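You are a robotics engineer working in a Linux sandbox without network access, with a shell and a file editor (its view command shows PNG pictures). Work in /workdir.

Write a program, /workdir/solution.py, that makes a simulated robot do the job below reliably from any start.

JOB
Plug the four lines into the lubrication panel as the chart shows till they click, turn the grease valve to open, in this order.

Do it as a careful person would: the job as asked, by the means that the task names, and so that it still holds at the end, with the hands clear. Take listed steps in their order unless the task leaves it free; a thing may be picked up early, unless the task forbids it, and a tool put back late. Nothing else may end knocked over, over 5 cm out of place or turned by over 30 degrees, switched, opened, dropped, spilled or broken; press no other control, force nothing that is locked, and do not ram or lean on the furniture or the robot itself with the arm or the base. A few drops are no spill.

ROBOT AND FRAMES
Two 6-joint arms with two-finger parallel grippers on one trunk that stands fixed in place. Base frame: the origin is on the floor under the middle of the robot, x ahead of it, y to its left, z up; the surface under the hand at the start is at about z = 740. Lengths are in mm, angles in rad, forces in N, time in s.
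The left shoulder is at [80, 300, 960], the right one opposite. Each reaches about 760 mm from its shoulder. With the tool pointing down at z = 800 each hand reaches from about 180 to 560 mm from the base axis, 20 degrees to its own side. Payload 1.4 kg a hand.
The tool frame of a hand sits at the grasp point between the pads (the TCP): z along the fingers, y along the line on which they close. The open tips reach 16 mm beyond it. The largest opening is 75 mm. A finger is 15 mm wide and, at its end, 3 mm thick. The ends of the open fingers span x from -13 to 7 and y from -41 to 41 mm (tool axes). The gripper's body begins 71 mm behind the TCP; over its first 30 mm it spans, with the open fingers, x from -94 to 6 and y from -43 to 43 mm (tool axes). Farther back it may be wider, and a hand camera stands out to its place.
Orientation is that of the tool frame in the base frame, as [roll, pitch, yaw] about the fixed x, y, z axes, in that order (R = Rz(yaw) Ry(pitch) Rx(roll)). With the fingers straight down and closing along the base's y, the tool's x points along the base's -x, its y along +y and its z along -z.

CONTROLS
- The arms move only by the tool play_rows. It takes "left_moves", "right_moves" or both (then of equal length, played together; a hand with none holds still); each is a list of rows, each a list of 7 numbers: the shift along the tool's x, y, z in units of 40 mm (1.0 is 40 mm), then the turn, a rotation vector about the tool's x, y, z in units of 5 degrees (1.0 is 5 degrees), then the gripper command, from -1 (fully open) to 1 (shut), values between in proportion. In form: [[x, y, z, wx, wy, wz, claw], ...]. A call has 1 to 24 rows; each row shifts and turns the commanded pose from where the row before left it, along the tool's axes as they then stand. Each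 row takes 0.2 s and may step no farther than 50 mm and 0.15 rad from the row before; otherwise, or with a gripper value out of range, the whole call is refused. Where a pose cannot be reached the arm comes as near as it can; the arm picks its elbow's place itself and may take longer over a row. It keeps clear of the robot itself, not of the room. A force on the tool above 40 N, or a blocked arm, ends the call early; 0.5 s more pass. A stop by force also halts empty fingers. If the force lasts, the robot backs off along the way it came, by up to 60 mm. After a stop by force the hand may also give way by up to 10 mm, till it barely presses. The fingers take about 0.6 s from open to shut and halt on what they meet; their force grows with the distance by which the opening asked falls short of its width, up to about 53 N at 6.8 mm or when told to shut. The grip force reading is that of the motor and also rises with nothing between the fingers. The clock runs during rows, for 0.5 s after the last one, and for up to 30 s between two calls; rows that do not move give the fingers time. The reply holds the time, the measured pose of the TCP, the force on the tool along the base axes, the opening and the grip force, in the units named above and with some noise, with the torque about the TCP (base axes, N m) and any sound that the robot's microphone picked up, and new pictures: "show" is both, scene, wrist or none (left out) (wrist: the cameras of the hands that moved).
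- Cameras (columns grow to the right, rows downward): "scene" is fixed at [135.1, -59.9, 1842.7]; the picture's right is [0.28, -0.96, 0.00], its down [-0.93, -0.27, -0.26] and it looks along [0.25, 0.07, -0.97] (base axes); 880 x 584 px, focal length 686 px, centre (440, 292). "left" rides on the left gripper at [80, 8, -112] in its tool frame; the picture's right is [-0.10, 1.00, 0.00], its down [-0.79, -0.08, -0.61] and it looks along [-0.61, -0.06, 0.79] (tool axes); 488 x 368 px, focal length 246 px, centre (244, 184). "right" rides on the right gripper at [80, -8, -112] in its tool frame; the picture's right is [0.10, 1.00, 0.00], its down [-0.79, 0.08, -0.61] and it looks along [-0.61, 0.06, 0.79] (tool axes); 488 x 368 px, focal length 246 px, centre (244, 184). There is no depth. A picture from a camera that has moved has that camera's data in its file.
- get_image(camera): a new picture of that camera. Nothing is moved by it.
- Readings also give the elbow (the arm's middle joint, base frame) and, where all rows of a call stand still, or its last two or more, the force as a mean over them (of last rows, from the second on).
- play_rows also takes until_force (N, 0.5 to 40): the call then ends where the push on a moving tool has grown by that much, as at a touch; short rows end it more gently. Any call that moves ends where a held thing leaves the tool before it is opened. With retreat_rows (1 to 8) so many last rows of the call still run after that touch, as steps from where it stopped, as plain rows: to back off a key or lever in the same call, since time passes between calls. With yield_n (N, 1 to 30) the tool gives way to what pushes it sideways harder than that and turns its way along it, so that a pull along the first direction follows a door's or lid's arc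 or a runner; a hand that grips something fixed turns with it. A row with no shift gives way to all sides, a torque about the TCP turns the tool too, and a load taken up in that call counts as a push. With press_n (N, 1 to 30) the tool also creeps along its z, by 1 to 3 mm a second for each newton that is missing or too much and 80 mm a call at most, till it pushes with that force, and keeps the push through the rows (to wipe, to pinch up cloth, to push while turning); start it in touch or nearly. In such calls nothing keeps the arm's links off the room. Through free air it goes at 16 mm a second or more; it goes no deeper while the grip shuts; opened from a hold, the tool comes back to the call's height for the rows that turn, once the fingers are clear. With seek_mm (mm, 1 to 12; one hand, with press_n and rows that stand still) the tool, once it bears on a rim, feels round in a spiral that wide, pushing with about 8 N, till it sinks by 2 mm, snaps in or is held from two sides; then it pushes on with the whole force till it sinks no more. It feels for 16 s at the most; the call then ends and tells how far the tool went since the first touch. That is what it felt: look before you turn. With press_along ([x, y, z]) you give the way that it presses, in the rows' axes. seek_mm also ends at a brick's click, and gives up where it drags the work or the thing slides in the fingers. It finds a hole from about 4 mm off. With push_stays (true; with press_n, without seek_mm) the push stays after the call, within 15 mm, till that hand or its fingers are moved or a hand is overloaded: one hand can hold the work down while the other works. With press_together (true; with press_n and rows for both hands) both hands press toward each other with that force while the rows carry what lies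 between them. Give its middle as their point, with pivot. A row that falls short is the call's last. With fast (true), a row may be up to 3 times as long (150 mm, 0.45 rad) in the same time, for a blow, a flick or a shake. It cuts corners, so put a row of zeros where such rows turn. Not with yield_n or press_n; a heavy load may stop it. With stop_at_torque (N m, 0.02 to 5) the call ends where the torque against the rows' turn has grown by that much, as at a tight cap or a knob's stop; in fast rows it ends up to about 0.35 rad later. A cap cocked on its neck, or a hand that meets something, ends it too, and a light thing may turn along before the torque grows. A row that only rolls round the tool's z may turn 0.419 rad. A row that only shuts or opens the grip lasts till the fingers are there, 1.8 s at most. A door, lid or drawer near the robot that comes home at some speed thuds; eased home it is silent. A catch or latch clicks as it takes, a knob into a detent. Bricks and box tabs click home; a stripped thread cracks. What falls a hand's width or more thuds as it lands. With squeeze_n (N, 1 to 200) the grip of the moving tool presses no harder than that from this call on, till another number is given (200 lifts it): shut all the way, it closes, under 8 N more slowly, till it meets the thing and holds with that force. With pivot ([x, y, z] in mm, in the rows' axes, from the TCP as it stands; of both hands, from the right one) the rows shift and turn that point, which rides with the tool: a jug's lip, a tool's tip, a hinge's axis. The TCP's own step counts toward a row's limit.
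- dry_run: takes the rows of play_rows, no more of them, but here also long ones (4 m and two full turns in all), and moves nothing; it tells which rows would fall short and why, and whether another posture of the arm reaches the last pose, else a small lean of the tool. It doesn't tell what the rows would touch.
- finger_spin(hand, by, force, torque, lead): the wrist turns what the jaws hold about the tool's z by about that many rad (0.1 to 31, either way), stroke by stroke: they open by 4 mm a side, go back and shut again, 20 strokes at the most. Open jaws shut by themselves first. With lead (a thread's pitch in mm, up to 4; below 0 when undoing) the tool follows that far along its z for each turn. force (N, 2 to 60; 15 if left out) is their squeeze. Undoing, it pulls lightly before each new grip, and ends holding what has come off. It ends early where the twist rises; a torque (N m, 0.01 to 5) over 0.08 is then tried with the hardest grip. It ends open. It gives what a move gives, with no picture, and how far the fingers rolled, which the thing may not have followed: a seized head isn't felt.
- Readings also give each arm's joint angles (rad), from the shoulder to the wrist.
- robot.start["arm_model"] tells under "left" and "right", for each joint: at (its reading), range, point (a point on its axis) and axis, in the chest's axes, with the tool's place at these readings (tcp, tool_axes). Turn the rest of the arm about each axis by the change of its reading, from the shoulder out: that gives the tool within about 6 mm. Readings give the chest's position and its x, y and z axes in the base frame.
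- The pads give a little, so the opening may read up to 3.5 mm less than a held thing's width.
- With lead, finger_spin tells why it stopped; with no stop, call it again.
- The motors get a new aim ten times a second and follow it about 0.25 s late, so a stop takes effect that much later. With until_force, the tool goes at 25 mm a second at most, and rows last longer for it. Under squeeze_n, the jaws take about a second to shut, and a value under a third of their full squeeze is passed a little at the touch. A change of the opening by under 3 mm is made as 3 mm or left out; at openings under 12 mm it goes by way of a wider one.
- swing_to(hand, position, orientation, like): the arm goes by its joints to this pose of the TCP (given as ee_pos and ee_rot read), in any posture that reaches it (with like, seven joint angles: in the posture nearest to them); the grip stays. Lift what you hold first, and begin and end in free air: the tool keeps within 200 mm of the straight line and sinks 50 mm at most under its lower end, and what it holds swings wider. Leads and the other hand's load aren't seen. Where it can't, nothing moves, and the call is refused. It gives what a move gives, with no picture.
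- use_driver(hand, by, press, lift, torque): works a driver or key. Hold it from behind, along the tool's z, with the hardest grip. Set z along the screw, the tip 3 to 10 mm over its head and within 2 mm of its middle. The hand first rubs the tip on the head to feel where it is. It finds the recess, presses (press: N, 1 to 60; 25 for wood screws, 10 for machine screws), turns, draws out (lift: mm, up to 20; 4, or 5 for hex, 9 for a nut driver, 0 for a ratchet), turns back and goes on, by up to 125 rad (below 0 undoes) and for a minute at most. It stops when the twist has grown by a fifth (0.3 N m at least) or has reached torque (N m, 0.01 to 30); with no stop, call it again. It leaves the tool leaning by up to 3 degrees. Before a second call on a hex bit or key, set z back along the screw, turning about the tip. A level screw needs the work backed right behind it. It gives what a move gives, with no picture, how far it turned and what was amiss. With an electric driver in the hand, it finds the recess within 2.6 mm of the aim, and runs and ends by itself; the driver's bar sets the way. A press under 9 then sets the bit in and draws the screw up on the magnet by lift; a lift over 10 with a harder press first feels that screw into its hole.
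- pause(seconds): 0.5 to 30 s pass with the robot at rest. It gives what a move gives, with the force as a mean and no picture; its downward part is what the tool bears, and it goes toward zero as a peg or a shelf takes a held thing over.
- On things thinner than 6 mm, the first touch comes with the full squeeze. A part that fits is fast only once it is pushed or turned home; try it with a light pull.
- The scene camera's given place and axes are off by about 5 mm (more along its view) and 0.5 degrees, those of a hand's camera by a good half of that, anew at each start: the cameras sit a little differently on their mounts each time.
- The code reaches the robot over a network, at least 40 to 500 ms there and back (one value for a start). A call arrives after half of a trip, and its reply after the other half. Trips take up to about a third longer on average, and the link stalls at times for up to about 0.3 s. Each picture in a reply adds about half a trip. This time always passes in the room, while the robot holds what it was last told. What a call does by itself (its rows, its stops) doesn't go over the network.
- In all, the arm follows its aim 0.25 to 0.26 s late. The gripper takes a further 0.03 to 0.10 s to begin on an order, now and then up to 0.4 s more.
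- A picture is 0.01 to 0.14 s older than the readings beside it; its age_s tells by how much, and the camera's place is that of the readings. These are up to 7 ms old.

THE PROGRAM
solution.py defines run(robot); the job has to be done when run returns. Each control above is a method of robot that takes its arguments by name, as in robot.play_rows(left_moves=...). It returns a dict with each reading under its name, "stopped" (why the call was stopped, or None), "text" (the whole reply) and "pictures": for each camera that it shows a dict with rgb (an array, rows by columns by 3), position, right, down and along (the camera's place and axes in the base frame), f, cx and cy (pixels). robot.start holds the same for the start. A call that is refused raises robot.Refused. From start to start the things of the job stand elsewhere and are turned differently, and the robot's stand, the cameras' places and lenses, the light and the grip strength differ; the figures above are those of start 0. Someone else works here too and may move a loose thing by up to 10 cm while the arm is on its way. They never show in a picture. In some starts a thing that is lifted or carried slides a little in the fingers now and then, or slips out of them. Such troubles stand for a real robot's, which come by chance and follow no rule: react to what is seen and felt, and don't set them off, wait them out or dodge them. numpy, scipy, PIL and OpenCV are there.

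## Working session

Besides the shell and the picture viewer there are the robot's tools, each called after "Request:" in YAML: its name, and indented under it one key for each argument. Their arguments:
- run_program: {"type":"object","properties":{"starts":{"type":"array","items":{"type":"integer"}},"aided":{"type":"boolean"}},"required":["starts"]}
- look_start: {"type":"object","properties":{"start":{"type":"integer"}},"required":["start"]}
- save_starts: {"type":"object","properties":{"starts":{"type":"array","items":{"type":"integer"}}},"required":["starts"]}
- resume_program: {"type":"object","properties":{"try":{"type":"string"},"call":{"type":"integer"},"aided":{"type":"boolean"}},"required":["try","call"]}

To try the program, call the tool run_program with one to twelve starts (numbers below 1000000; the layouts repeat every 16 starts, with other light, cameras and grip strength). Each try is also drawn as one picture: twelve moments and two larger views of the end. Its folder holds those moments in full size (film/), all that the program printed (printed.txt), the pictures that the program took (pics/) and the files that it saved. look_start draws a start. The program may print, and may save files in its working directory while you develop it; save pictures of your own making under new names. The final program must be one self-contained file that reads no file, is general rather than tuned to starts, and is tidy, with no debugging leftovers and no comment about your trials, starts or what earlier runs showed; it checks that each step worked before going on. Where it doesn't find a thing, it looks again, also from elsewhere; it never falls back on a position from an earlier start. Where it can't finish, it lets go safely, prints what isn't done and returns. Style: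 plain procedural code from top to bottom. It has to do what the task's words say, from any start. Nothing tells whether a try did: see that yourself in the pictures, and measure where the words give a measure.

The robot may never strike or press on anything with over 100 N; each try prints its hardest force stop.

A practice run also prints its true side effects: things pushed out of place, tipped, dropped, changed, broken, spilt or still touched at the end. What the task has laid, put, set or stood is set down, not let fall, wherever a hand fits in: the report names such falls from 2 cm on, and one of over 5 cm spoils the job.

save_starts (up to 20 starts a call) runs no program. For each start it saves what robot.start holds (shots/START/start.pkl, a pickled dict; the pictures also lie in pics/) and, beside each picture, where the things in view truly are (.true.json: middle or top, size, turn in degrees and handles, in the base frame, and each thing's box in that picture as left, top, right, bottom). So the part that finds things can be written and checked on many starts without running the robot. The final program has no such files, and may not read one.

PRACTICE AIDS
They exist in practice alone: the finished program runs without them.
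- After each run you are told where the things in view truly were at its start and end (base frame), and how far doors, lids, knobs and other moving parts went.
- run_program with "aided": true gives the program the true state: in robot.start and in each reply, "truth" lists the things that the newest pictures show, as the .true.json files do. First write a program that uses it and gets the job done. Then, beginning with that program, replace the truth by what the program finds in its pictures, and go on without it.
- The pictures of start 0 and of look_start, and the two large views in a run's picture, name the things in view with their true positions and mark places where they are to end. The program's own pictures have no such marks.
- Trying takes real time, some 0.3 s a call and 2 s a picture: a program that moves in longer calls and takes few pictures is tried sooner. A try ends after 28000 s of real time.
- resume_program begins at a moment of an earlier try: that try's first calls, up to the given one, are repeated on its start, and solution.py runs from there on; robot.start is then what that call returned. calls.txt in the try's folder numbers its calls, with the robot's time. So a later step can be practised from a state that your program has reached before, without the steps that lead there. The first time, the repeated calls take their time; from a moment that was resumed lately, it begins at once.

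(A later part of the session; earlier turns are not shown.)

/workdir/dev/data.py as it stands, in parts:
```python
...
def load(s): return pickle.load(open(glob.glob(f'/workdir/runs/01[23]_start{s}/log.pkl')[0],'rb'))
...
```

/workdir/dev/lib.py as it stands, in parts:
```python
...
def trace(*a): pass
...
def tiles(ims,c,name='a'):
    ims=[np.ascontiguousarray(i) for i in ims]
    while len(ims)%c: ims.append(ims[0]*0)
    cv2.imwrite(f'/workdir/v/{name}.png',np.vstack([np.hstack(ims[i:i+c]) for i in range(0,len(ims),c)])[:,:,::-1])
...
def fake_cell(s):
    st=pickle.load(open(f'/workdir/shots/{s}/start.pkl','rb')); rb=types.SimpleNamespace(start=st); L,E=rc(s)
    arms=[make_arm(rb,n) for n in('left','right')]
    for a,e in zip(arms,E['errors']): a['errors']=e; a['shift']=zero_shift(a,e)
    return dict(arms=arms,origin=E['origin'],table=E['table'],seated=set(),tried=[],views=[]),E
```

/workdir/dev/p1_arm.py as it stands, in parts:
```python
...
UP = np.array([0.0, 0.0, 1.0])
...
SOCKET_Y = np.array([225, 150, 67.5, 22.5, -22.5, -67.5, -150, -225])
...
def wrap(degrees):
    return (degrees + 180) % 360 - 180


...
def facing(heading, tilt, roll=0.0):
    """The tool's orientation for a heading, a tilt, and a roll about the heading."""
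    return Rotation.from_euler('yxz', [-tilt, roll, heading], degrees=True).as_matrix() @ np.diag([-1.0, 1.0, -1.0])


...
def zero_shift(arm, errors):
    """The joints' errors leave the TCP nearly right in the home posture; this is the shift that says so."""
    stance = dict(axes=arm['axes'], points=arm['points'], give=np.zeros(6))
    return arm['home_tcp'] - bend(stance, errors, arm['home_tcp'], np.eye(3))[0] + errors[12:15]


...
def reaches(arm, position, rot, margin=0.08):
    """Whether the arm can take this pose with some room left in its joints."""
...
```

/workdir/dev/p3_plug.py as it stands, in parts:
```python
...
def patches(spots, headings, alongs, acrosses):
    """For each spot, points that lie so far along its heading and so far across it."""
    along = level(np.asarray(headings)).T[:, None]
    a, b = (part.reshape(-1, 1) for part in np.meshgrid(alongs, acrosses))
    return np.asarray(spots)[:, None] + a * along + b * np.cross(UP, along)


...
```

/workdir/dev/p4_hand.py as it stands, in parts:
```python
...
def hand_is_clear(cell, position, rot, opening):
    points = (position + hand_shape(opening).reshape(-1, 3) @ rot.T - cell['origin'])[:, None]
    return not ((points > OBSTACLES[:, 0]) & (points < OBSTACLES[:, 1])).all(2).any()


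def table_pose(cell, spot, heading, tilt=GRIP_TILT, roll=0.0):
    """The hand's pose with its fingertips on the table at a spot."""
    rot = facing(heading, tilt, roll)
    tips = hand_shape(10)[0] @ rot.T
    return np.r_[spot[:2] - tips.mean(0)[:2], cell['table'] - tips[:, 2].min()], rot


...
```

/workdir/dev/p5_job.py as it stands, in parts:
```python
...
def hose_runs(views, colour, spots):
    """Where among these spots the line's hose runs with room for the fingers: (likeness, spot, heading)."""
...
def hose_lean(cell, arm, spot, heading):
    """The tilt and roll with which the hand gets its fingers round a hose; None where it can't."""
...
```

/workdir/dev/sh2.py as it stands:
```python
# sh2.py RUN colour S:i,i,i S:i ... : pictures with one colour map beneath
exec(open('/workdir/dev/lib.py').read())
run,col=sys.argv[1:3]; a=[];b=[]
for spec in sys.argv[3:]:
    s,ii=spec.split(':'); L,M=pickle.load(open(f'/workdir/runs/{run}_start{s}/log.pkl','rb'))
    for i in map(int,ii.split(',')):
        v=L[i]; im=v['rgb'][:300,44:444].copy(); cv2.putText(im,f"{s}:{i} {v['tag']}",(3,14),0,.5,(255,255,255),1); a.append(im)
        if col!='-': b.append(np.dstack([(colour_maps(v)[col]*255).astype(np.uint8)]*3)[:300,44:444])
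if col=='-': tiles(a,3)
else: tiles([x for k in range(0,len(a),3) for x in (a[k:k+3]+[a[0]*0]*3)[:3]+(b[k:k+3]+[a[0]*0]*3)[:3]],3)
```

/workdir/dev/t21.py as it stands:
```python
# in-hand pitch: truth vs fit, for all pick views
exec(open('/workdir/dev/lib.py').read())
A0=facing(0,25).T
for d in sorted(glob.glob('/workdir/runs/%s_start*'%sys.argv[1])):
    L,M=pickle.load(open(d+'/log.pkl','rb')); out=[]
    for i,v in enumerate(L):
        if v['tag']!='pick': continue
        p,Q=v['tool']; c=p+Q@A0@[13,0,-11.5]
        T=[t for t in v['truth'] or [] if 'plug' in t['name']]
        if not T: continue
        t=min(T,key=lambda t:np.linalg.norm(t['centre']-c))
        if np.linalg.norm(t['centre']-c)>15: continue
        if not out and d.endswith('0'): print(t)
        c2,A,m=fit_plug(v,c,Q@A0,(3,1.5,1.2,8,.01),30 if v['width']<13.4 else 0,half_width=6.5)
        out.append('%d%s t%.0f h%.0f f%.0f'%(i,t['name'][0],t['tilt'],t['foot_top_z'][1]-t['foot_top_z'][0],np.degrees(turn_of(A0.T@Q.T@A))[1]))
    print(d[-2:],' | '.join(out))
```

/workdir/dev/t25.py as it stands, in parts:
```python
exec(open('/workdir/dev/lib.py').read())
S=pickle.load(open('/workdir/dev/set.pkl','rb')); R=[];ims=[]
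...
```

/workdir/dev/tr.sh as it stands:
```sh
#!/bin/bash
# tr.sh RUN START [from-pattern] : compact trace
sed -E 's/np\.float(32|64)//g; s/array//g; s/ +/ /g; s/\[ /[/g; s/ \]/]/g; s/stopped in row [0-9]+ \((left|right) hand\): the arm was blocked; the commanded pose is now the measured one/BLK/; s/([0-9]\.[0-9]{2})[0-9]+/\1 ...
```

View /workdir/runs/018_start5/film.png

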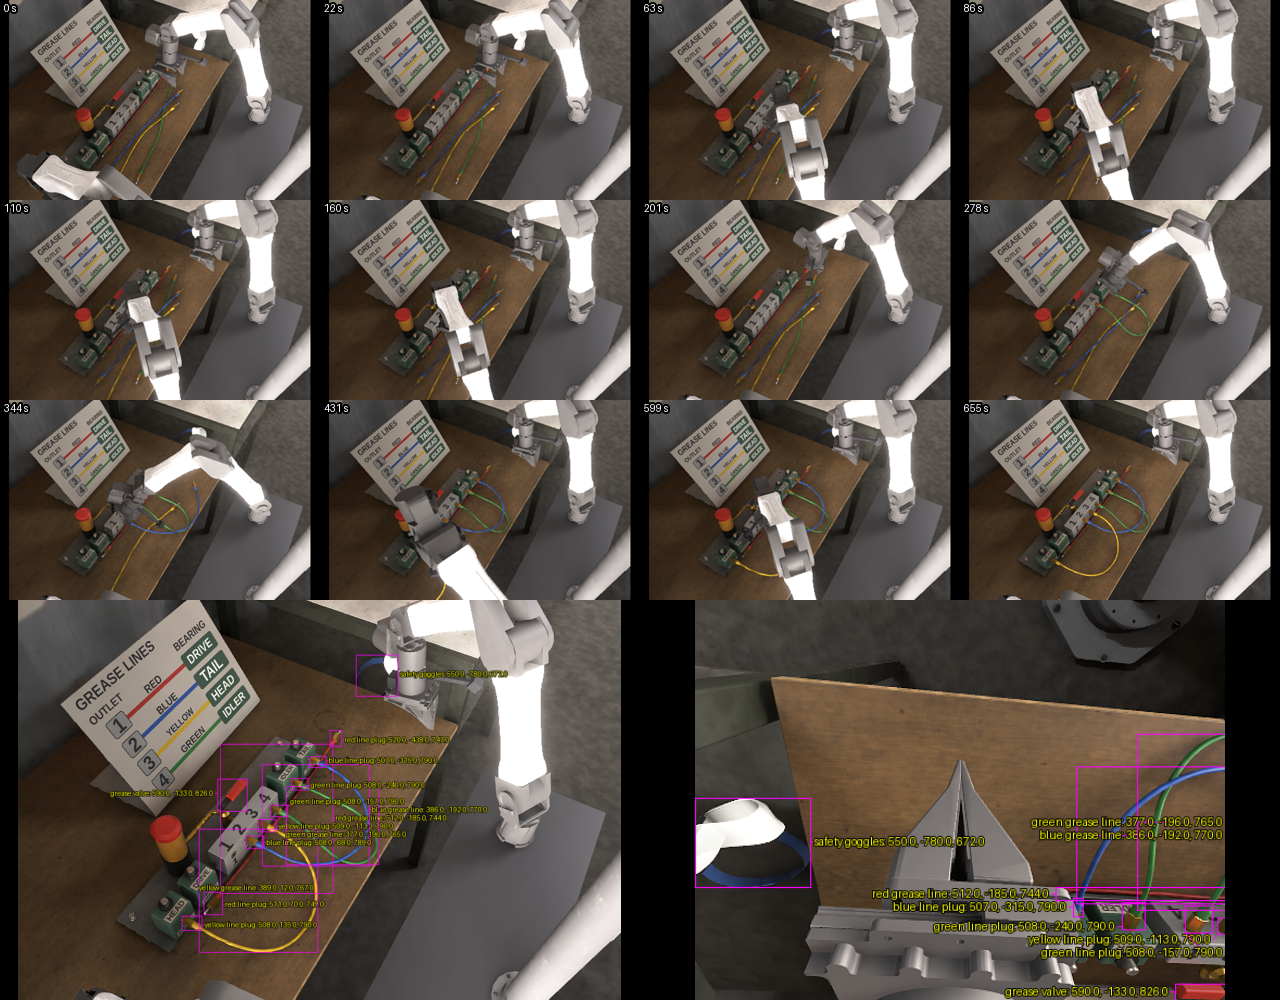

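```bash
cd /workdir && cat dev/data.py; python3 - <<'E'
import json,glob,numpy as np
for s in range(16):
    T={}
    L=[]
    for f in glob.glob(f'/workdir/shots/{s}/pics/*.true.json'):
        j=json.load(open(f))
        j=j if isinstance(j,list) else j.get('things',j)
        for t in j:
            c=t.get('centre') or t.get('top') or t.get('middle')
            if c is None: continue
            if not any(n==t['name'] and np.allclose(c,d,atol=2) for n,d in L): L.append((t['name'],c))
    v=[c for n,c in L if 'valve' in n][0]
    o=np.array([v[0]-70,v[1]+43])
    print(s,o,end=' ')
    for col in ('red','blue','yellow','green'):
        print(col[0],[tuple(int(round(x)) for x in np.array(c[:2])-o) for n,c in sorted(L,key=lambda a:-a[1][1]) if n.startswith(col) and ('plug' in n or 'line' in n)],end=' ')
    print()
E
```

```text
import pickle,glob,numpy as np
def load(s): return pickle.load(open(glob.glob(f'/workdir/runs/01[23]_start{s}/log.pkl')[0],'rb'))
def rc(s): return pickle.load(open(f'/workdir/dev/rc{s}.pkl','rb'))
def true_plugs(E):
    """(colour, centre, direction) in the calibrated frame"""
    off=E['origin']-E['piv']+[70,0,32]; out=[]
    for T in [t for t in E['truth'] if t['name'].endswith('grease line')]:
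        col=T['name'].split()[0]
        for t in E['truth']:
            if t['name']==col+' line plug':
                c=np.array(t['centre']); e=min((np.array(k) for k in T['corners']),key=lambda k:np.linalg.norm(k-c)); d=(c-e)/np.linalg.norm(c-e)
                out.append((col,c+off,d))
    return out
0 [470.  60.] r [(-66, 119), (-63, -135), (-62, -389)] b [(-46, 344), (-33, 90), (-21, -164)] y [(-141, 376), (-142, 122), (-142, -132)] g [(-184, 129), (-187, -125), (-188, -379)] 
1 [520. 110.] r [(-19, 153), (-25, -100), (20, -347)] b [(-128, 323), (-122, 70), (-116, -184)] y [(-65, 293), (-53, 39), (-39, -215)] g [(-205, 70), (-204, -184)] 
2 [420.  60.] r [(-14, 120), (-14, -134), (-16, -388)] b [(-75, 220), (-89, -34), (-103, -287)] y [(-18, 236), (-26, -18), (-34, -272)] g [(-181, 178), (-193, -75), (-204, -329)] 
3 [520.  10.] r [(-65, 295), (-30, 45), (-16, -207)] b [(-24, 308), (-49, 57), (-80, -195)] y [(-17, 147), (-30, -107), (-38, -361)] g [(-174, 315), (-179, 61), (-183, -193)] 
4 [470. -40.] r [(-27, 283), (-19, 30), (-10, -224)] b [(-91, 200), (-48, -51), (-5, -301)] y [(-151, 200), (-135, -54), (-119, -307)] g [(-161, 344), (-182, 91), (-201, -162)] 
5 [520. -90.] r [(-9, 160), (-8, -95), (0, -348)] b [(-57, 261), (-79, 8), (-117, -242)] y [(-131, 333), (-105, 83), (-137, -166)] g [(-175, 183), (-123, -65), (-59, -310)] 
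6 [470. -40.] r [(-36, 326), (-30, 72), (-28, -182)] b [(-122, 253), (-110, 0), (-98, -254)] y [(70, 91), (-58, -73), (-45, -309)] g [(-183, 280), (-182, 26), (-180, -228)] 
7 [520.  10.] r [(-61, 127), (-66, -125), (-35, -373)] b [(-78, 365), (-49, 113), (-11, -138)] y [(-41, 284), (-107, 41), (-144, -208)] g [(-135, 268), (-107, 19), (-22, -218)] 
8 [470.  10.] r [(-134, 181), (-97, -70), (-66, -322)] b [(-106, 313), (-133, 62), (-113, -186)] y [(-82, 197), (-81, -55), (-110, -307)] g [(-167, 218), (-175, -35), (-182, -289)] 
9 [520.  60.] r [(-9, 160), (-59, -88), (-94, -338)] b [(-77, 181), (-49, -71), (-5, -320)] y [(-94, 360), (-48, 222), (-142, 188)] g [(-178, 152), (-177, -102), (-174, -356)] 
10 [470.  60.] r [(-64, 190), (-36, -62), (-8, -315)] b [(-110, 284), (-96, 30), (-82, -224)] y [(-149, 134), (-163, -119), (-176, -373)] g [(-210, 280), (-194, 26), (-177, -227)] 
11 [520.  10.] r [(-85, 183), (-65, -69), (-69, -323)] b [(-36, 312), (-75, 65), (-94, -181)] y [(-95, 355), (-117, 102), (-139, -151)] g [(-190, 243), (-193, -11), (-196, -265)] 
12 [520.  10.] r [(-15, 158), (-34, -92), (-73, -342)] b [(-80, 167), (-56, -86), (-29, -338)] y [(-84, 328), (-96, 76), (-155, -165)] g [(-204, 280), (-141, 35), (-81, -210)] 
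13 [520. -40.] r [(-18, 256), (-34, 3), (-50, -251)] b [(-133, 308), (-114, 55), (-95, -198)] y [(-140, 167), (-141, -87), (-144, -340)] g [(-192, 147), (-143, -100), (-89, -345)] 
14 [420.  60.] r [(-183, -73), (-46, -93), (-10, -311)] b [(-55, 279), (-78, 26), (-99, -227)] y [(-1, 344), (-44, 93), (-80, -158)] g [(-192, 222), (-200, -32), (-204, -286)] 
15 [520.  60.] r [(-7, 308), (-42, 61), (-151, -162)] b [(-53, 378), (-75, 125), (-96, -127)] y [(-25, 161), (-36, -90), (-8, -341)] g [(-84, 256), (-85, 5), (-77, -246)] 
```

```bash
cd /workdir && cat > dev/t26.py <<'E'
exec(open('/workdir/dev/lib.py').read())
L,M=pickle.load(open('/workdir/runs/018_start5/log.pkl','rb'))
cell,E=fake_cell(5); cell['origin']=M['origin']; cell['table']=M['table']
for a,e in zip(cell['arms'],M['errors']): a['errors']=e; a['shift']=zero_shift(a,e)
arm=cell['arms'][0]; o=cell['origin']; print(o)
ims=[]
for i,sp,h in ((18,(-12.5,40),276),(26,(-15,60),270),(29,(-15,65),264)):
    v=L[i]; print(v['tag'])
    spot=o+[*sp,-46]
    runs=hose_runs([v],'red',patches([spot],[float(h)],(-5,0,5),np.arange(-14,14,.5))[0])
    for l,s,hh in runs:
        h2=h+wrap(2*(hh-h))/2
        print(l,s-o,h2,hose_lean(cell,arm,s,h2))
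        for roll in (12,20,28):
            p,R=table_pose(cell,s,h2,15,roll)
            print('  ',roll,hand_is_clear(cell,p,R,0),hand_is_clear(cell,p+9*UP,R,15),reaches(arm,p,R),reaches(arm,p+50*UP,R,.04))
    ims.append(v['rgb'])
ims.append(L[16]['rgb'])
tiles(ims,2)
E
python3 dev/t26.py
```

```text
[519.08 -90.27 786.41]
grip_hose
0.9999999991118989 [-11.53  45.13 -46.  ] 270.0 None
   12 True False True True
   20 True False True True
   28 True False True True
0.9999999989305107 [-10.98  35.13 -46.  ] 270.0 None
   12 True False True False
   20 True False True True
   28 True False True True
grip_hose
0.9999999990561254 [-10.5  65.  -46. ] 270.0 None
   12 True False True True
   20 True False True True
   28 True False True True
0.9999999988595302 [-11.  55. -46.] 270.0 None
   12 True False True True
   20 True False True True
   28 True False True True
grip_hose
0.9166666658861685 [-10.5   69.55 -46.  ] 270.0 None
   12 True False True True
   20 True False True True
   28 True False True True
0.8219911696463001 [-11.05  59.56 -46.  ] 270.0 None
   12 True False True True
   20 True False True True
   28 True False True True
```

View /workdir/v/a.png

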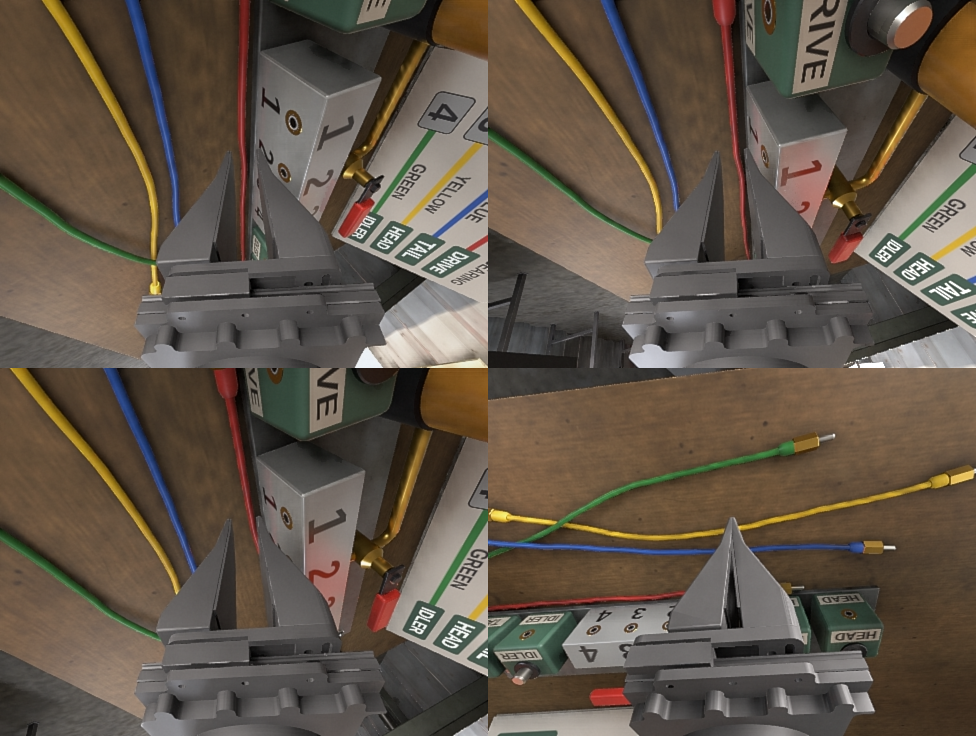

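```bash
cd /workdir && python3 dev/t21.py 018; python3 dev/sh2.py 018 - 1:26,27,28,29,30,31
```

```text
t1 22r t90 h21 f3 | 28r t78 h31 f9 | 47g t90 h15 f-1 | 53g t90 h14 f1 | 59b t90 h14 f-1 | 65b t90 h16 f-1 | 71y t90 h14 f-0 | 77y t89 h15 f-1
14 19r t90 h20 f-2 | 28r t90 h20 f-1 | 47g t90 h14 f-2 | 56g t92 h17 f-4 | 66b t90 h14 f-2 | 70b t90 h14 f-2 | 76b t90 h15 f-2 | 82y t90 h15 f7 | 91y t90 h14 f0
t2 31r t92 h17 f3 | 52r t87 h16 f2 | 64r t91 h22 f27 | 75g t90 h15 f-2 | 84g t87 h17 f6 | 90b t91 h15 f-3 | 96b t90 h16 f4 | 117y t90 h14 f-2 | 127y t90 h15 f4
t3 23r t92 h16 f-3 | 33r t89 h21 f-1 | 49g t91 h15 f-2 | 55g t90 h15 f5 | 64b t94 h24 f-4 | 70b t90 h21 f-2 | 76y t89 h22 f6 | 86y t90 h21 f-1
t4 33r t90 h14 f1 | 42r t88 h15 f6 | 54g t91 h18 f-1 | 63g t91 h21 f5 | 69b t90 h14 f-2 | 75b t90 h15 f-2 | 81y t90 h15 f0 | 100y t90 h21 f-3 | 111y t90 h22 f-1
t5 53g t90 h15 f-2 | 59g t89 h14 f-2 | 65b t89 h15 f-1 | 71b t90 h15 f-1 | 77y t91 h15 f-1 | 83y t90 h14 f-1
t7 25r t90 h14 f-1 | 31r t91 h15 f-1 | 47g t91 h18 f-1 | 55g t90 h14 f-1 | 61b t90 h14 f-2 | 67b t90 h14 f-2 | 73y t90 h14 f-1 | 79y t90 h15 f-1
t9 22r t90 h14 f2 | 28r t89 h15 f2 | 36g t90 h14 f-1 | 46g t89 h14 f0 | 56b t90 h15 f-2 | 62b t90 h14 f-2 | 68y t90 h21 f3 | 78y t89 h22 f5
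```

View /workdir/v/a.png

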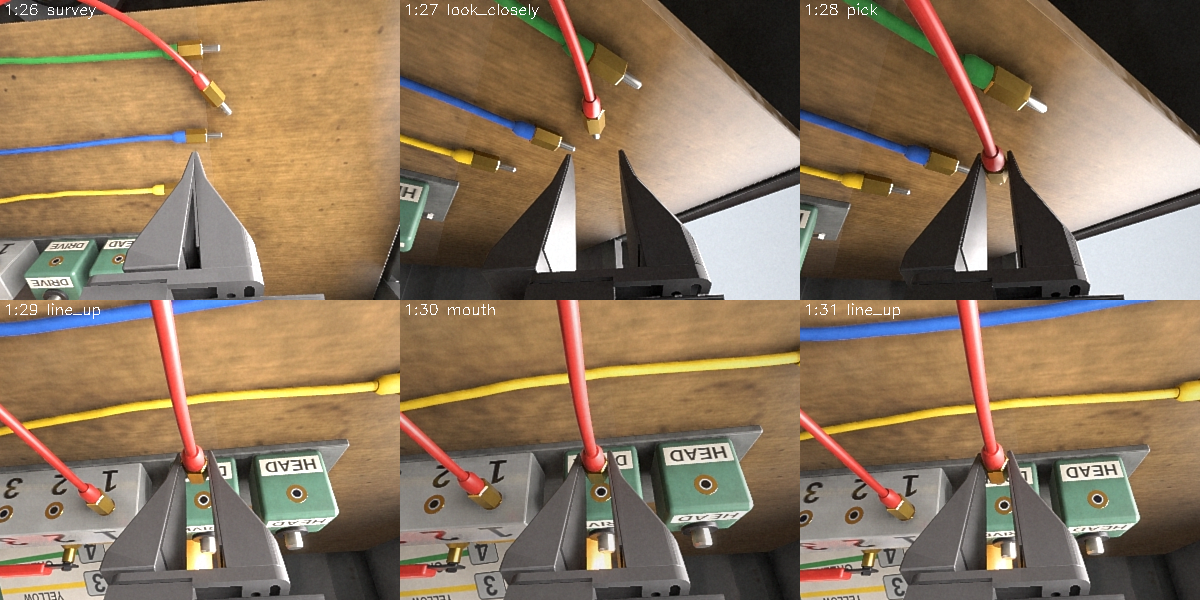

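```bash
cd /workdir && cat > dev/t27.py <<'E'
exec(open('/workdir/dev/lib.py').read())
for d in sorted(glob.glob('/workdir/runs/%s_start*'%sys.argv[1])):
    L,M=pickle.load(open(d+'/log.pkl','rb')); piv=None; H={}
    for i,v in enumerate(L):
        for t in v['truth'] or []:
            if 'valve' in t['name'] and piv is None: piv=np.array(t['centre']); 
    for i,v in enumerate(L):
        for t in v['truth'] or []:
            if 'plug' in t['name'] and abs(t['centre'][2]-790)<4 and t['centre'][0]>piv[0]-92:
                k=int(np.argmin(np.abs(SOCKET_Y-(t['centre'][1]-piv[1]-43))))
                e='%.1f'%(t['centre'][0]-piv[0]+80)
                if not H.setdefault(k,[]) or H[k][-1]!=e: H[k].append(e)
                last=t
    print(d[-2:],' | '.join('%d:%s'%(k,','.join(H[k][-4:])) for k in sorted(H)))
print(last)
E
python3 dev/t27.py 018; cat runs/018_start1/printed.txt | tail -30 | cut -c1-300
```

```text
t1 0:-4.0 | 1:-8.0 | 2:0.0 | 3:-1.0 | 4:0.0 | 5:0.0 | 6:-2.0 | 7:-1.0
14 0:0.0 | 1:-1.0 | 2:0.0 | 3:0.0 | 4:0.0 | 5:-1.0 | 6:0.0 | 7:-1.0
t2 0:0.0 | 1:0.0 | 2:0.0 | 3:0.0 | 4:0.0 | 5:-1.0 | 6:-1.0 | 7:0.0
t3 0:-1.0 | 1:-2.0 | 2:0.0,-1.0 | 3:0.0 | 4:-1.0 | 5:-1.0 | 6:0.0,-1.0 | 7:0.0
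t4 0:0.0 | 1:-1.0 | 2:-1.0 | 3:-1.0 | 4:-1.0 | 5:0.0 | 6:-3.0 | 7:-1.0
t5 0:-2.0 | 3:-2.0 | 4:-1.0 | 5:-2.0 | 6:-2.0 | 7:-3.0
t7 0:0.0 | 1:0.0 | 2:0.0 | 3:-1.0 | 4:0.0 | 5:0.0 | 6:-1.0 | 7:0.0
t9 0:0.0 | 1:-1.0 | 2:0.0 | 3:-1.0 | 4:-2.0 | 5:-2.0 | 6:-2.0 | 7:0.0
{'name': 'green line plug', 'centre': [508.0, -7.0, 790.0], 'size': [14.0, 16.0, 52.0], 'yaw': -137.0, 'tilt': 91, 'foot_top_z': [782.0, 797.0]}
valve True
[0, 1, 2, 3, 4, 5, 6, 7]
```

```bash
cd /workdir && dev/tr.sh 018 2 | cut -c1-420; echo ======; dev/tr.sh 018 4 | cut -c1-420
```

```text
== clear yellow #14; 
seen yellow 2.04 [-20.11 236.04] 88.14; rest [-55. 330. 85.]; shift yellow [-20. 200.] 84.00 0 (5, -12) 36.17; runs 2; hose (5, -12) -2.03 4.90 #17; 
seen yellow 1.88 [-55.29 336.5] 84.92 #20; 
seen yellow 1.81 [-36.8 -170.75] -85.60 #20; 
== plug red 2 90.60 #20; 
seen red 2.03 [-13.95 117.19] 89.82; rest [-100. 330. 85.]; shift red [-15. 22.5] 90.00 180 (5, 12) 94.74; runs 2 #23; 
seen red 2.09 [-15.28 120.99] 89.98; rest [-100. 330. 85.]; shift red [-12.5 82.5] 84.00 0 (15, -28) 38.71; runs 2; hose (5, -20) -2.22 4.60 #27; 
seen red 1.87 [-103.17 333.78] 88.26 #30; 
seen red 1.79 [-32.08 -165.64] -77.40; close 1.84 [-0.79 2.15] 1.87 0 crowd 0.00; touch -1.74; width 14.30; held [16.91 0.48 -9.76] 0.22; land [-110. 410.] 0.00 #32; 
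line [16.61 1.35 -9.64] 0.38 1 14.30; entry [1.96 -0.9 0.11] #34; 
line [16.28 1.26 -9.76] 0.38 1 14.30; entry [1.44 -1.55 0.94] #36; 
line [16.65 1.35 -9.57] 0.39 1 14.30; entry [1.68 -1.39 -0.33] #38; 
line [16.68 1.56 -9.47] 0.38 1 14.30; entry [3.2 -0.29 1.3]; push 22 0 [4.99 -0.77 -0.58] False; push 26 7 [-0.69 4.26 -10.02] False; push 28 0 [-10.16 9.31 -7.65] False; push 28 -5 [-12.45 12.38 -4.16] False; push 28 13 [-6.34 17.16 -18.62] False; tug [-89.4 34.41 -38.16] #40; 
line [15.84 1.99 -9.46] 0.35 1 14.30; entry [0.37 -0.54 0.68] #42; 
line [15.69 1.59 -9.15] 0.35 1 14.30; entry [1. -0.83 0.24]; rest [-130. 390. 85.] #44; 
seen red 2.04 [-155.8 412.07] 45.84; rest [-85. 420. 85.]; shift red [-182.5 387.5] 48.00 0 (5, 0) 36.41; runs 1; hose (5, 0) 7.79 4.90 #48; 
seen red 1.92 [-127.94 384.42] 115.06 #51; 
seen red 1.66 [-70.42 409.1] 54.03; close 1.73 [1.52 1.23] -0.59 0 crowd 0.12; touch -2.37; width 14.30; held [20.1 0.8 -9.47] 0.26; land [-120. 390.] 42.20 #53; 
line [19.46 1.21 -9.61] 0.33 1 14.30; entry [3.61 -0.31 0.94]; push 22 0 [6.06 -0.1 1.97] False; push 26 7 [13.83 1.71 -3.89] False; push 28 0 [21.41 0.81 -1.14] True #55; 
== plug red 1 397.10 #55; 
seen red 1.87 [-163.05 453.75] 75.28 #57; 
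seen red 1.85 [-162.93 454.36] 75.18; rest [-100. 350. 70.]; shift red [-172.5 420.] 72.00 0 (5, 0) 35.79; runs 2; hose (5, 0) -0.64 4.60 #61; 
seen red 1.99 [-96.01 355.25] 47.57; close 1.73 [0.92 0.48] -2.48 24 crowd 0.00; touch -1.93; width 14.30; held [20.07 0.68 -9.11] 0.23 #65; 
line [19.63 1.28 -9.01] 0.34 1 14.30; entry [11.06 -0.2 -1.98]; push 22 0 [17.25 -1.23 -0.39] True #67; 
== clear blue #67; 
seen blue 2.05 [-103.84 -287.53] -92.54 #69; 
== plug green 5 492.40 #69; 
seen green 1.99 [-205.3 -329.68] -90.72; rest [-130. 360. 85.]; shift green [-205. -295.] 264.00 0 (5, -20) 34.81; runs 2; hose (5, -20) 2.83 4.60 #72; 
seen green 1.98 [-130.05 -365.52] -82.46; close 2.06 [1.54 -0.18] -1.42 0 crowd 0.00; touch 1.54; width 14.60; held [12.46 -1.21 -11.46] 0.44; land [-80. 390.] 0.00 #76; 
line [13.28 -0.3 -11.52] 0.35 1 14.30; entry [8.98 0.71 -1.36]; push 22 0 [14.3 1.61 0.83] True #78; 
== plug green 6 582.60 #78; 
seen green 2.12 [-107.07 -345.25] -22.97; rest [-70. 350. 70.]; shift green [-145. -325.] 330.00 0 (5, 0) 43.11; runs 1; hose (5, 0) 1.66 4.60 #81; 
seen green 1.70 [-62.62 -352.23] -67.23; close 2.00 [1.94 1.47] 0.72 0 crowd 0.00; touch 0.73; width 14.30; held [16.06 -0.9 -12.28] 0.40 #85; 
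line [16.83 -0.21 -11.95] 0.34 1 14.30; entry [13.03 1.38 -0.82]; push 22 0 [17.64 2.78 -0.97] True #87; 
== plug blue 3 654.20 #87; 
seen blue 2.00 [-113.6 -286.91] -98.14; close 2.15 [1.85 1.51] -0.69 24 crowd 0.00; touch 1.43; width 14.60; held [12.8 -0.95 -11.35] 0.51; land [-110. 390.] 0.00 #91; 
line [14.13 -0.2 -11.3] 0.43 1 14.30; entry [6.62 1.05 -1.57]; push 22 0 [10.9 1.79 -0.42] False; push 26 7 [13.53 0.3 -2.08] True #93; 
== plug blue 7 717.10 #93; 
seen blue 1.98 [-122.28 -358.68] -58.85; close 2.13 [1.6 -1.12] -0.15 -24 crowd 0.00; touch 1.47; width 14.30; held [14.88 -0.46 -10.96] 0.40 #97; 
line [15.68 0.08 -10.76] 0.33 1 14.30; entry [9.27 2.05 -0.71]; push 22 0 [15.21 2.4 1.01] True #99; 
== plug yellow 4 486.20 #99; 
seen yellow 1.80 [-44.95 43.62] -97.28 #101; 
seen yellow 1.67 [-27.72 534.32] 78.16; rest [-55. 450. 85.]; shift yellow [-50. 427.5] 78.00 0 (5, 0) 109.16; runs 2; hose (5, 0) -1.61 4.90 #102; 
seen yellow 1.97 [-33.03 -47.62] -81.31 #104; 
seen yellow 1.62 [-63.87 459.22] 91.19 #104; 
seen yellow 1.94 [-33.08 -47.98] -81.28 #107; 
seen yellow 1.77 [-63.87 458.42] 91.21; rest [-70. 450. 85.]; shift yellow [-62.5 407.5] 90.00 0 (5, 0) 51.03; runs 2; hose (5, 0) -1.50 4.90 #108; 
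seen yellow 1.97 [-33.12 -48.2] -83.84 #110; 
seen yellow 1.84 [-70.3 455.54] 86.03 #110; 
seen yellow 2.00 [-33.61 -48.3] -83.39 #113; 
seen yellow 1.88 [-70.71 455.59] 86.07; rest [-70. 450. 85.]; shift yellow [-77.5 377.5] 84.00 0 (5, 0) 78.44; runs 2; hose (5, 0) -1.39 4.60 #114; 
seen yellow 1.93 [-74.32 445.38] 88.90 #116; 
seen yellow 1.92 [-29.59 -57.9] -78.06; close 1.40 [0.41 0.22] -0.63 0 crowd 0.00; touch -2.31; width 14.30; held [17.56 0.26 -8.71] 0.32; land [-110. 390.] 0.00 #118; 
line [16.28 1.52 -9.16] 0.31 1 14.30; entry [2.19 -0.29 -0.25] #120; 
line [16.31 1.64 -9.19] 0.31 1 14.30; entry [2.42 -1.93 1.13] #122; 
line [16.71 1.81 -9.11] 0.30 1 14.30; entry [10.29 -1.91 -0.3]; push 22 0 [13.26 -1.58 0.09] False; push 26 7 [13.67 -0.37 -1.6] False; push 28 0 [17.13 -1.39 0.61] True #124; 
== plug yellow 0 977.00 #124; 
seen yellow 1.95 [-120.66 385.93] 71.34; close 1.76 [0.74 1.76] -1.59 12 crowd 0.00; touch -1.71; width 14.30; held [16.91 1.18 -9.96] 0.20 #128; 
line [17.7 1.86 -9.64] 0.36 1 14.30; entry [2.75 -0.46 -1.06] #130; 
line [17.02 1.66 -9.81] 0.35 1 14.30; entry [0.3 -1.73 -2.47] #132; 
line [16.99 1.66 -9.68] 0.34 1 14.30; entry [9.89 0.94 -0.29]; push 22 0 [19.5 0.38 0.83] True; unseen {}; unseen {}; unseen {}; unseen {}; unseen {}; unseen {}; valve -2 0.77; valve 96 0.96 #140; 
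======

== clear yellow #14; 
seen yellow 2.06 [-153.17 194.68] 92.31; rest [-130. 330. 85.]; shift yellow [-150. 137.5] 90.00 0 (5, 28) 57.35; runs 2; hose (5, 28) 8.91 0.00 #17; 
seen yellow 2.05 [-153.79 190.69] 87.11; rest [-130. 330. 85.]; shift yellow [-157.5 110.] 90.00 180 (5, 0) 80.83; runs 2; hose (5, 0) 4.38 4.80 #21; 
seen yellow 2.03 [-131.96 346.62] 86.70 #24; 
seen yellow 2.00 [-135.61 -165.32] -88.71 #24; 
== plug red 2 149.00 #24; 
seen red 2.03 [-29.33 285.58] 91.78; close 2.06 [2.1 -2.87] -0.23 -24 crowd 0.00 #27; 
seen red 2.05 [-29.41 283.11] 90.46; rest [-70. 330. 85.]; shift red [-25. 240.] 90.00 0 (5, -12) 43.44; runs 2; hose (5, -12) 1.65 4.80 #30; 
seen red 2.10 [-71.21 338.79] 86.01 #32; 
seen red 2.09 [-16.38 -170.86] -80.90; close 1.87 [1.67 -3.96] -0.08 0 crowd 0.00; touch 2.47; width 14.40; held [14.57 -0.09 -11.37] 0.30; land [-110. 410.] 1.23 #34; 
line [14.73 -0.43 -11.59] 0.36 1 14.40; entry [10.17 -2.3 -1.9]; push 22 0 [12.98 -1.06 -1.25] False; push 26 7 [12.93 -0.52 -2.39] False; push 28 0 [17.24 -1.49 0.21] True #36; 
== plug red 1 285.60 #36; 
seen red 1.88 [-152.79 387.99] 43.94; rest [-85. 350. 70.]; shift red [-180. 360.] 48.00 0 (5, 0) 39.15; runs 2; hose (5, 0) 4.73 4.80 #39; 
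seen red 1.75 [-77.46 352.14] 53.91; close 1.83 [1.95 1.41] -2.96 0 crowd 0.00; touch 2.35; width 14.40; held [14.71 -0.39 -11.32] 0.31 #43; 
line [14.77 -0.54 -11.74] 0.37 1 14.40; entry [10.31 -3.71 -0.65]; push 22 0 [17.09 -3.06 -0.59] True #45; 
== clear blue #45; 
seen blue 2.07 [-8.09 -301.34] -78.67; rest [-55. 330. 85.]; shift blue [-15. -260.] 282.00 0 (5, 12) 42.02; runs 2; hose (5, 12) 1.55 4.80 #48; 
seen blue 1.97 [-56.65 -335.72] -84.92 #51; 
seen blue 1.83 [-87.75 172.71] 91.91 #51; 
== plug green 5 428.70 #51; 
seen green 2.07 [-203.23 -163.34] -94.07; close 2.11 [2.73 -1.68] 0.59 24 crowd 0.00; touch 3.76; width 14.10; held [11.99 0.4 -11.54] 0.47; land [-110. 390.] 0.00 #55; 
line [12.62 0.53 -11.24] 0.33 1 14.00; entry [8.74 2.25 -0.27]; push 22 0 [14.91 2.46 1.42] True #57; 
== plug green 6 505.50 #57; 
seen green 2.03 [-146.72 -337.56] -25.50; rest [-100. 350. 70.]; shift green [-177.5 -322.5] 324.00 0 (5, 0) 34.40; runs 2; hose (5, 0) 3.02 4.60 #60; 
seen green 2.00 [-93.01 -354.23] -43.50; close 2.05 [2.32 -0.83] 0.18 0 crowd 0.00; touch 2.18; width 14.40; held [11.67 0.45 -11.76] 0.45 #64; 
line [13.66 0.26 -11.83] 0.40 1 14.40; entry [10.45 0.96 -0.38]; push 22 0 [16.23 0.67 -0.21] True #66; 
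== plug blue 3 596.90 #66; 
seen blue 2.04 [-57.09 -336.28] -85.36; close 2.08 [1.38 0.87] -0.11 0 crowd 0.00; touch 2.05; width 14.40; held [11.24 -0.18 -10.96] 0.53; land [-110. 390.] 0.00 #70; 
line [12.25 0.1 -11.12] 0.36 1 14.40; entry [6.66 1.93 -0.11]; push 22 0 [14.07 0.73 0.86] True #72; 
== plug blue 7 672.40 #72; 
seen blue 2.05 [-143.58 -327.76] -49.87; close 2.12 [1.22 0.34] -0.51 -24 crowd 0.00; touch 2.75; width 14.40; held [14.27 -0.37 -11.33] 0.51 #76; 
line [15.11 -0.04 -10.88] 0.40 1 14.40; entry [8.17 0.19 -0.12]; push 22 0 [14.58 -0.04 0.11] True #78; 
== plug yellow 4 379.90 #78; 
seen yellow 2.02 [-132.01 345.56] 85.42; close 1.70 [1.79 1.37] 0.46 0 crowd 0.00; touch 3.31; width 14.40; held [12.1 -0.41 -11.49] 0.29; land [-110. 390.] 0.00 #82; 
line [11.74 -0.11 -11.79] 0.31 1 14.40; entry [0.64 -0.77 -0.06] #84; 
line [11.95 -0.33 -11.6] 0.33 1 14.40; entry [1.15 0.56 -0.71] #86; 
line [11.57 0.16 -11.96] 0.31 1 14.40; entry [1.97 0.59 0.55] #88; 
line [12.44 0.24 -11.83] 0.31 1 14.40; entry [1.34 0.67 -0.39] #90; 
line [12.52 0.05 -11.91] 0.29 1 14.40; entry [1.76 0.51 1.68] #92; 
line [12.6 0.03 -12.01] 0.34 1 14.40; entry [1.46 -0.23 -1.17]; rest [-130. 360. 85.] #94; 
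seen yellow 2.02 [-155.12 363.42] 37.27; rest [-160. 390. 85.]; shift yellow [-190. 337.5] 42.00 0 (5, 0) 43.56; runs 2; hose (5, 0) 4.77 4.80 #97; 
seen yellow 1.99 [-165.46 385.71] 77.50; close 1.74 [3.24 2.31] 0.23 12 crowd 0.00; touch 3.77; width 14.40; held [12.98 0.36 -11.52] 0.22; land [-110. 390.] 0.00 #101; 
line [12.76 0.26 -11.63] 0.31 1 14.40; entry [0.66 -0.93 -0.58] #103; 
line [13.28 -0.13 -11.51] 0.31 0 14.40 #104; 
line [13.36 -0.04 -11.61] 0.30 1 14.40; entry [1.03 -2.71 1.26] #106; 
line [13. -0.26 -11.76] 0.30 1 14.40; entry [11.23 -1.34 -0.81]; push 22 0 [13.18 -1.21 -0.03] False; push 26 7 [12.47 -1.3 -0.73] False; push 28 0 [16.61 -2.51 0.58] True #108; 
== plug yellow 0 1068.40 #108; 
seen yellow 2.02 [-170.13 348.54] 69.44; close 1.87 [3.33 5.4] 0.40 12 crowd 0.00; touch 3.99; width 14.40; held [11.2 -0.16 -11.27] 0.29 #112; 
line [11.25 0.13 -11.5] 0.36 1 14.30; entry [8.25 -2.13 -1.07]; push 22 0 [13.16 -1.58 -0.47] False; push 26 7 [9.7 1.36 -1.21] False; push 28 0 [17.53 0.4 0.23] True; unseen {}; unseen {}; unseen {}; unseen {}; unseen {}; unseen {}; valve 0 0.77; valve 87 0.99 #120; 
```

```bash
cd /workdir && cat > dev/t28.py <<'E'
# true plug error at the 'mouth' views
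exec(open('/workdir/dev/lib.py').read())
import re
A0=facing(0,25).T
for d in sorted(sum([glob.glob('/workdir/runs/%s_start*'%r) for r in sys.argv[1:]],[])):
    L,M=pickle.load(open(d+'/log.pkl','rb'))
    piv=[np.array(t['centre']) for v in L for t in v['truth'] or [] if 'valve' in t['name']][0]
    ent={int(l.split('#')[1])-1:float(re.findall(r'-?\d+\.?\d*',l)[0]) for l in open(d+'/trace.txt') if l.startswith('entry')}
    out=[]
    for i,v in enumerate(L):
        if v['tag']!='mouth': continue
        p,Q=v['tool']; c=p+Q@A0@[13,0,-11.5]
        T=[t for t in v['truth'] or [] if 'plug' in t['name']]
        if not T: continue
        t=min(T,key=lambda t:np.linalg.norm(t['centre']-c))
        if np.linalg.norm(t['centre']-c)>15: continue
        k=int(np.argmin(np.abs(SOCKET_Y-(t['centre'][1]-piv[1]-43))))
        e=np.array(t['centre'])-[piv[0]-96,piv[1]+43+SOCKET_Y[k],790]
        roll=np.degrees(np.arcsin(Q[2,1]))
        out.append('%s%d r%.0f(%.0f,%.1f,%.0f)t%d %s'%(v['hand'][0],k,roll,*e,t['tilt']-90,'ok' if ent.get(i,0)>4.5 else 'MISS'))
    print(d[-10:],' | '.join(out))
E
python3 dev/t28.py 018
```

```text
018_start1 l2 r-0(-3,0.5,3)t1 ok | l1 r0(-10,0.0,1)t-12 ok | l1 r-0(-8,-1.0,4)t-9 MISS | l1 r0(-9,1.0,0)t-9 ok | r5 r12(-2,-1.5,-1)t1 ok | r6 r-0(-4,-1.0,-1)t-1 ok | r3 r32(1,-0.5,-1)t2 ok | r7 r-0(-1,0.0,0)t1 ok | l4 r0(-2,-0.5,-1)t0 ok | l0 r0(-4,0.0,1)t0 ok
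18_start14 l2 r-0(0,0.5,0)t1 ok | l1 r0(-1,0.0,1)t1 ok | r5 r-0(-2,-0.5,1)t1 ok | r6 r-0(-3,-1.0,1)t2 MISS | r6 r0(-2,-1.0,2)t2 MISS | r6 r0(-1,0.0,1)t2 ok | r3 r0(0,0.5,0)t0 ok | r7 r-0(-3,0.0,1)t0 MISS | l4 r0(2,0.5,-1)t1 ok | l0 r-0(-1,0.0,1)t0 ok
018_start2 l2 r0(-7,-0.5,2)t3 MISS | l2 r0(-4,-0.5,4)t3 MISS | l2 r0(-6,-0.5,2)t3 MISS | l2 r-0(-4,1.5,3)t3 MISS | l2 r0(-7,-1.5,2)t4 MISS | l2 r0(-5,-0.5,6)t5 MISS | l2 r-0(-8,0.5,2)t-2 MISS | l1 r-0(-5,2.0,0)t1 ok | r5 r0(-3,0.5,0)t0 ok | r6 r-0(-5,0.0,1)t-3 ok | r3 r0(-1,0.5,0)t1 ok | r7 r-0(-2,-2.0,1)t1 ok | l4 r-0(-3,-0.5,2)t1 MISS | l4 r-0(-4,-1.5,3)t1 MISS | l4 r-0(-4,-0.5,0)t1 ok | l0 r0(-5,-1.0,2)t0 MISS | l0 r0(-5,-2.0,4)t0 MISS | l0 r-0(-7,-1.0,-1)t0 ok
018_start3 l2 r-0(-2,1.5,1)t3 MISS | l2 r0(-2,0.5,3)t3 MISS | l2 r-0(-2,0.5,0)t3 ok | l1 r0(-3,1.0,2)t0 MISS | l1 r-0(-5,2.0,4)t0 MISS | l1 r0(-4,0.0,0)t0 ok | r5 r0(-3,-0.5,2)t1 ok | r6 r0(-2,-1.0,1)t0 ok | r3 r-0(-1,-1.5,1)t5 MISS | r7 r-0(-2,0.0,0)t0 ok | l4 r-0(-4,-0.5,1)t0 MISS | l4 r0(-4,1.5,3)t0 MISS | l4 r-0(-5,-0.5,1)t0 MISS | l0 r-0(-3,0.0,0)t1 ok
018_start4 l2 r-0(-3,0.5,1)t1 ok | l1 r-0(-4,2.0,2)t-1 ok | r5 r0(-3,-0.5,-2)t0 ok | r6 r0(-3,0.0,1)t0 ok | r3 r0(0,-0.5,0)t1 ok | r7 r0(-1,0.0,-1)t1 ok | l4 r-0(-5,0.5,0)t1 MISS | l4 r0(-5,0.5,1)t1 MISS | l4 r-0(-5,0.5,0)t1 MISS | l4 r0(-6,1.5,1)t1 MISS | l4 r-0(-5,-1.5,3)t1 MISS | l4 r0(-5,-1.5,4)t1 MISS | l4 r-0(-3,-0.5,2)t2 MISS | l4 r-0(-5,-0.5,4)t1 MISS | l4 r-0(-4,1.5,-1)t1 ok | l0 r-0(-2,-1.0,1)t1 ok
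018_start5 r5 r0(-4,-0.5,0)t1 ok | r6 r-0(-2,-1.0,1)t1 ok | r3 r-0(-3,-1.5,3)t-1 ok | r7 r0(-3,0.0,1)t0 ok | l4 r-22(0,-0.5,1)t1 ok | l0 r-0(-2,-1.0,0)t1 ok
018_start7 l2 r0(0,-0.5,1)t0 ok | l1 r-0(-1,1.0,1)t1 ok | r5 r-0(0,-1.5,-5)t-1 MISS | r5 r-0(2,0.5,0)t0 MISS | r6 r-0(0,-1.0,0)t0 ok | r3 r0(1,-0.5,-1)t1 ok | r7 r0(2,0.0,0)t1 ok | l4 r-0(2,0.5,-1)t0 ok | l0 r-0(-1,-1.0,0)t1 ok
018_start9 l2 r-0(-3,0.5,1)t0 ok | l1 r0(-5,0.0,1)t-1 ok | r5 r-0(-3,0.5,2)t1 MISS | r5 r0(-4,-0.5,3)t1 MISS | r5 r0(-3,1.5,1)t1 ok | r6 r-0(-4,-1.0,1)t0 MISS | r6 r-0(-4,0.0,2)t0 MISS | r6 r-0(-4,-1.0,0)t0 ok | r3 r12(-1,-0.5,0)t1 ok | r7 r-0(-2,-1.0,0)t1 ok | l4 r0(-3,0.5,2)t0 MISS | l4 r-0(-3,0.5,3)t0 MISS | l4 r0(-3,0.5,0)t0 ok | l0 r-0(-6,-1.0,1)t0 ok
```

```bash
cd /workdir && cat dev/t22.py; python3 - <<'E'
import pickle,glob,numpy as np
np.set_printoptions(suppress=True,precision=0)
for d in sorted(glob.glob('/workdir/runs/018_start*')):
    L,M=pickle.load(open(d+'/log.pkl','rb'))
    for c in M['calls']:
        if c['stopped']: print(d[-2:],c['h'][0],c['n'],L[c['n']-1]['tag'],c['read'][0]-M['origin'],c['stopped'][:110])
E
dev/tr.sh 018 3 | grep -E 'False|rest' | cut -c1-400; dev/tr.sh 018 14 | grep -E 'False' | cut -c1-400;  dev/tr.sh 018 7 | grep -E 'False' | cut -c1-400
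```

```text
# odd replies
exec(open('/workdir/dev/lib.py').read())
import re
for d in sorted(glob.glob('/workdir/runs/%s_start*'%sys.argv[1])):
    L,M=pickle.load(open(d+'/log.pkl','rb')); last=None; n=0
    for c in M['calls']:
        ex=[l for l in c['text'].split('\n') if not l.startswith(('left_','right_','chest','t:','left joints','right joints','stops so far','heard: snap','picture','left picture','right picture')) and l.strip() and 'pics/' not in l]
        if ex and 'was blocked' not in ' '.join(ex):
            key=(c['n'],re.sub(r'[\d.]+','',ex[0])[:30])
            if key!=last and n<int(sys.argv[2]): n+=1; print(d.split('_start')[1],'#%d'%c['n'],L[min(c['n'],len(L)-1)-1]['tag'],c['h'][0],c['read'][0].round(),'h%.0f t%.0f'%(heading_of(np.cross(c['read'][1][:,1],UP)),np.degrees(np.arccos(-c['read'][1][2,2]))),c['q'].round(2),' '.join(ex)[:170])
            last=key
t1 l 31 mouth [-21. 149.  15.] stopped in row 9 (left hand): the arm was blocked; the commanded pose is now the measured one
t1 l 31 mouth [-20. 149.  16.] stopped in row 11 (left hand): the force on the tool passed its limit at 40 N (the readings are from after the
t1 l 31 mouth [-19. 149.  16.] stopped in row 11 (left hand): the arm was blocked; the commanded pose is now the measured one
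t1 l 31 mouth [-24. 150.  12.] stopped in row 13 (left hand): the arm was blocked; the commanded pose is now the measured one
t1 l 35 mouth [-19. 149.  14.] stopped in row 9 (left hand): the arm was blocked; the commanded pose is now the measured one
t1 l 35 mouth [-17. 149.  15.] stopped in row 11 (left hand): the arm was blocked; the commanded pose is now the measured one
t1 l 35 mouth [-16. 149.  16.] stopped in row 11 (left hand): the arm was blocked; the commanded pose is now the measured one
t1 l 35 mouth [-22. 149.  13.] stopped in row 13 (left hand): the arm was blocked; the commanded pose is now the measured one
t1 r 50 mouth [-12. -75.  12.] stopped in row 7 (right hand): the force on the tool passed its limit at 40 N (the readings are from after the
14 r 67 pick [ -78. -369.   51.] stopped in row 5 (right hand): the held thing left the tool; the commanded pose is now the measured one
t2 l 27 grip_hose [-18.  75. -30.] stopped in row 1 (left hand): the force on the tool passed its limit at 40 N (the readings are from after the 
t2 l 40 mouth [-42.  70.   5.] stopped in row 9 (left hand): the arm was blocked; the commanded pose is now the measured one
t2 l 40 mouth [-51.  77.   7.] stopped in row 7 (left hand): the force on the tool passed its limit at 40 N (the readings are from after the 
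t2 l 40 mouth [-53.  80.  10.] stopped in row 10 (left hand): the force on the tool passed its limit at 40 N (the readings are from after the
t2 l 40 mouth [-48.  83.  -3.] stopped in row 13 (left hand): the force on the tool passed its limit at 40 N (the readings are from after the
t2 l 55 mouth [-30.  66.  11.] stopped in row 10 (left hand): the arm was blocked; the commanded pose is now the measured one
t3 l 30 mouth [-21.  62.  21.] stopped in row 8 (left hand): the force on the tool passed its limit at 40 N (the readings are from after the 
t3 r 61 grip_hose [-57. -40.  29.] stopped in row 23 (right hand): the held thing left the tool; the commanded pose is now the measured one
t3 r 61 grip_hose [ -39. -139.   23.] stopped in row 3 (right hand): the force on the tool passed its limit at 43 N (the readings are from after the
t3 r 61 grip_hose [ -38. -151.   28.] stopped in row 2 (right hand): the force on the tool passed its limit at 41 N (the readings are from after the
t3 r 67 mouth [-22.  30.  23.] stopped in row 8 (right hand): the force on the tool passed its limit at 40 N (the readings are from after the
t4 l 114 mouth [-24. 224.  13.] stopped in row 9 (left hand): the arm was blocked; the commanded pose is now the measured one
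t4 l 114 mouth [-16. 224.  15.] stopped in row 12 (left hand): the arm was blocked; the commanded pose is now the measured one
t9 r 65 mouth [ -26. -223.   17.] stopped in row 9 (right hand): the arm was blocked; the commanded pose is now the measured one
t9 r 65 mouth [ -18. -223.   18.] stopped in row 12 (right hand): the arm was blocked; the commanded pose is now the measured one
t9 l 81 mouth [-25. 225.  30.] stopped in row 9 (left hand): the arm was blocked; the commanded pose is now the measured one
seen yellow 1.78 [-19.69 146.47] 89.80; rest [-100. 330. 85.]; shift yellow [-32.5 -15.] 90.00 180 (25, 0) 160; runs 2; hose (5, 12) 0.68 5.00 #17; 
line [16.19 -0.12 -10.57] 0.38 1 14.40; entry [8.18 -2.18 -0.51]; push 22 0 [11.71 -1.12 -0.03] False; push 26 7 [10.52 -0.82 -1.06] False; push 28 0 [16.57 0.75 1.58] True #30; 
seen blue 2.11 [-82.45 -192.92] -96.12; rest [-85. 330. 85.]; shift blue [-70. -37.5] 264.00 180 (5, 0) 155.95; runs 2; hose (5, 0) 1.08 5.00 #43; 
seen blue 1.86 [-31.78 161.16] 70.81; rest [-55. 330. 85.]; shift blue [-47.5 120.] 66.00 0 (25, -12) 44.16; runs 1; hose (25, -20) 6.56 4.30 #61; 
line [12.95 1.13 -10.6] 0.45 1 14.60; entry [4.17 0.71 -1.93]; push 22 0 [7.33 1.49 -1.47] False; push 26 7 [9.06 -1.43 -2.51] False; push 28 0 [15.17 -0.65 0.41] True #67; 
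```

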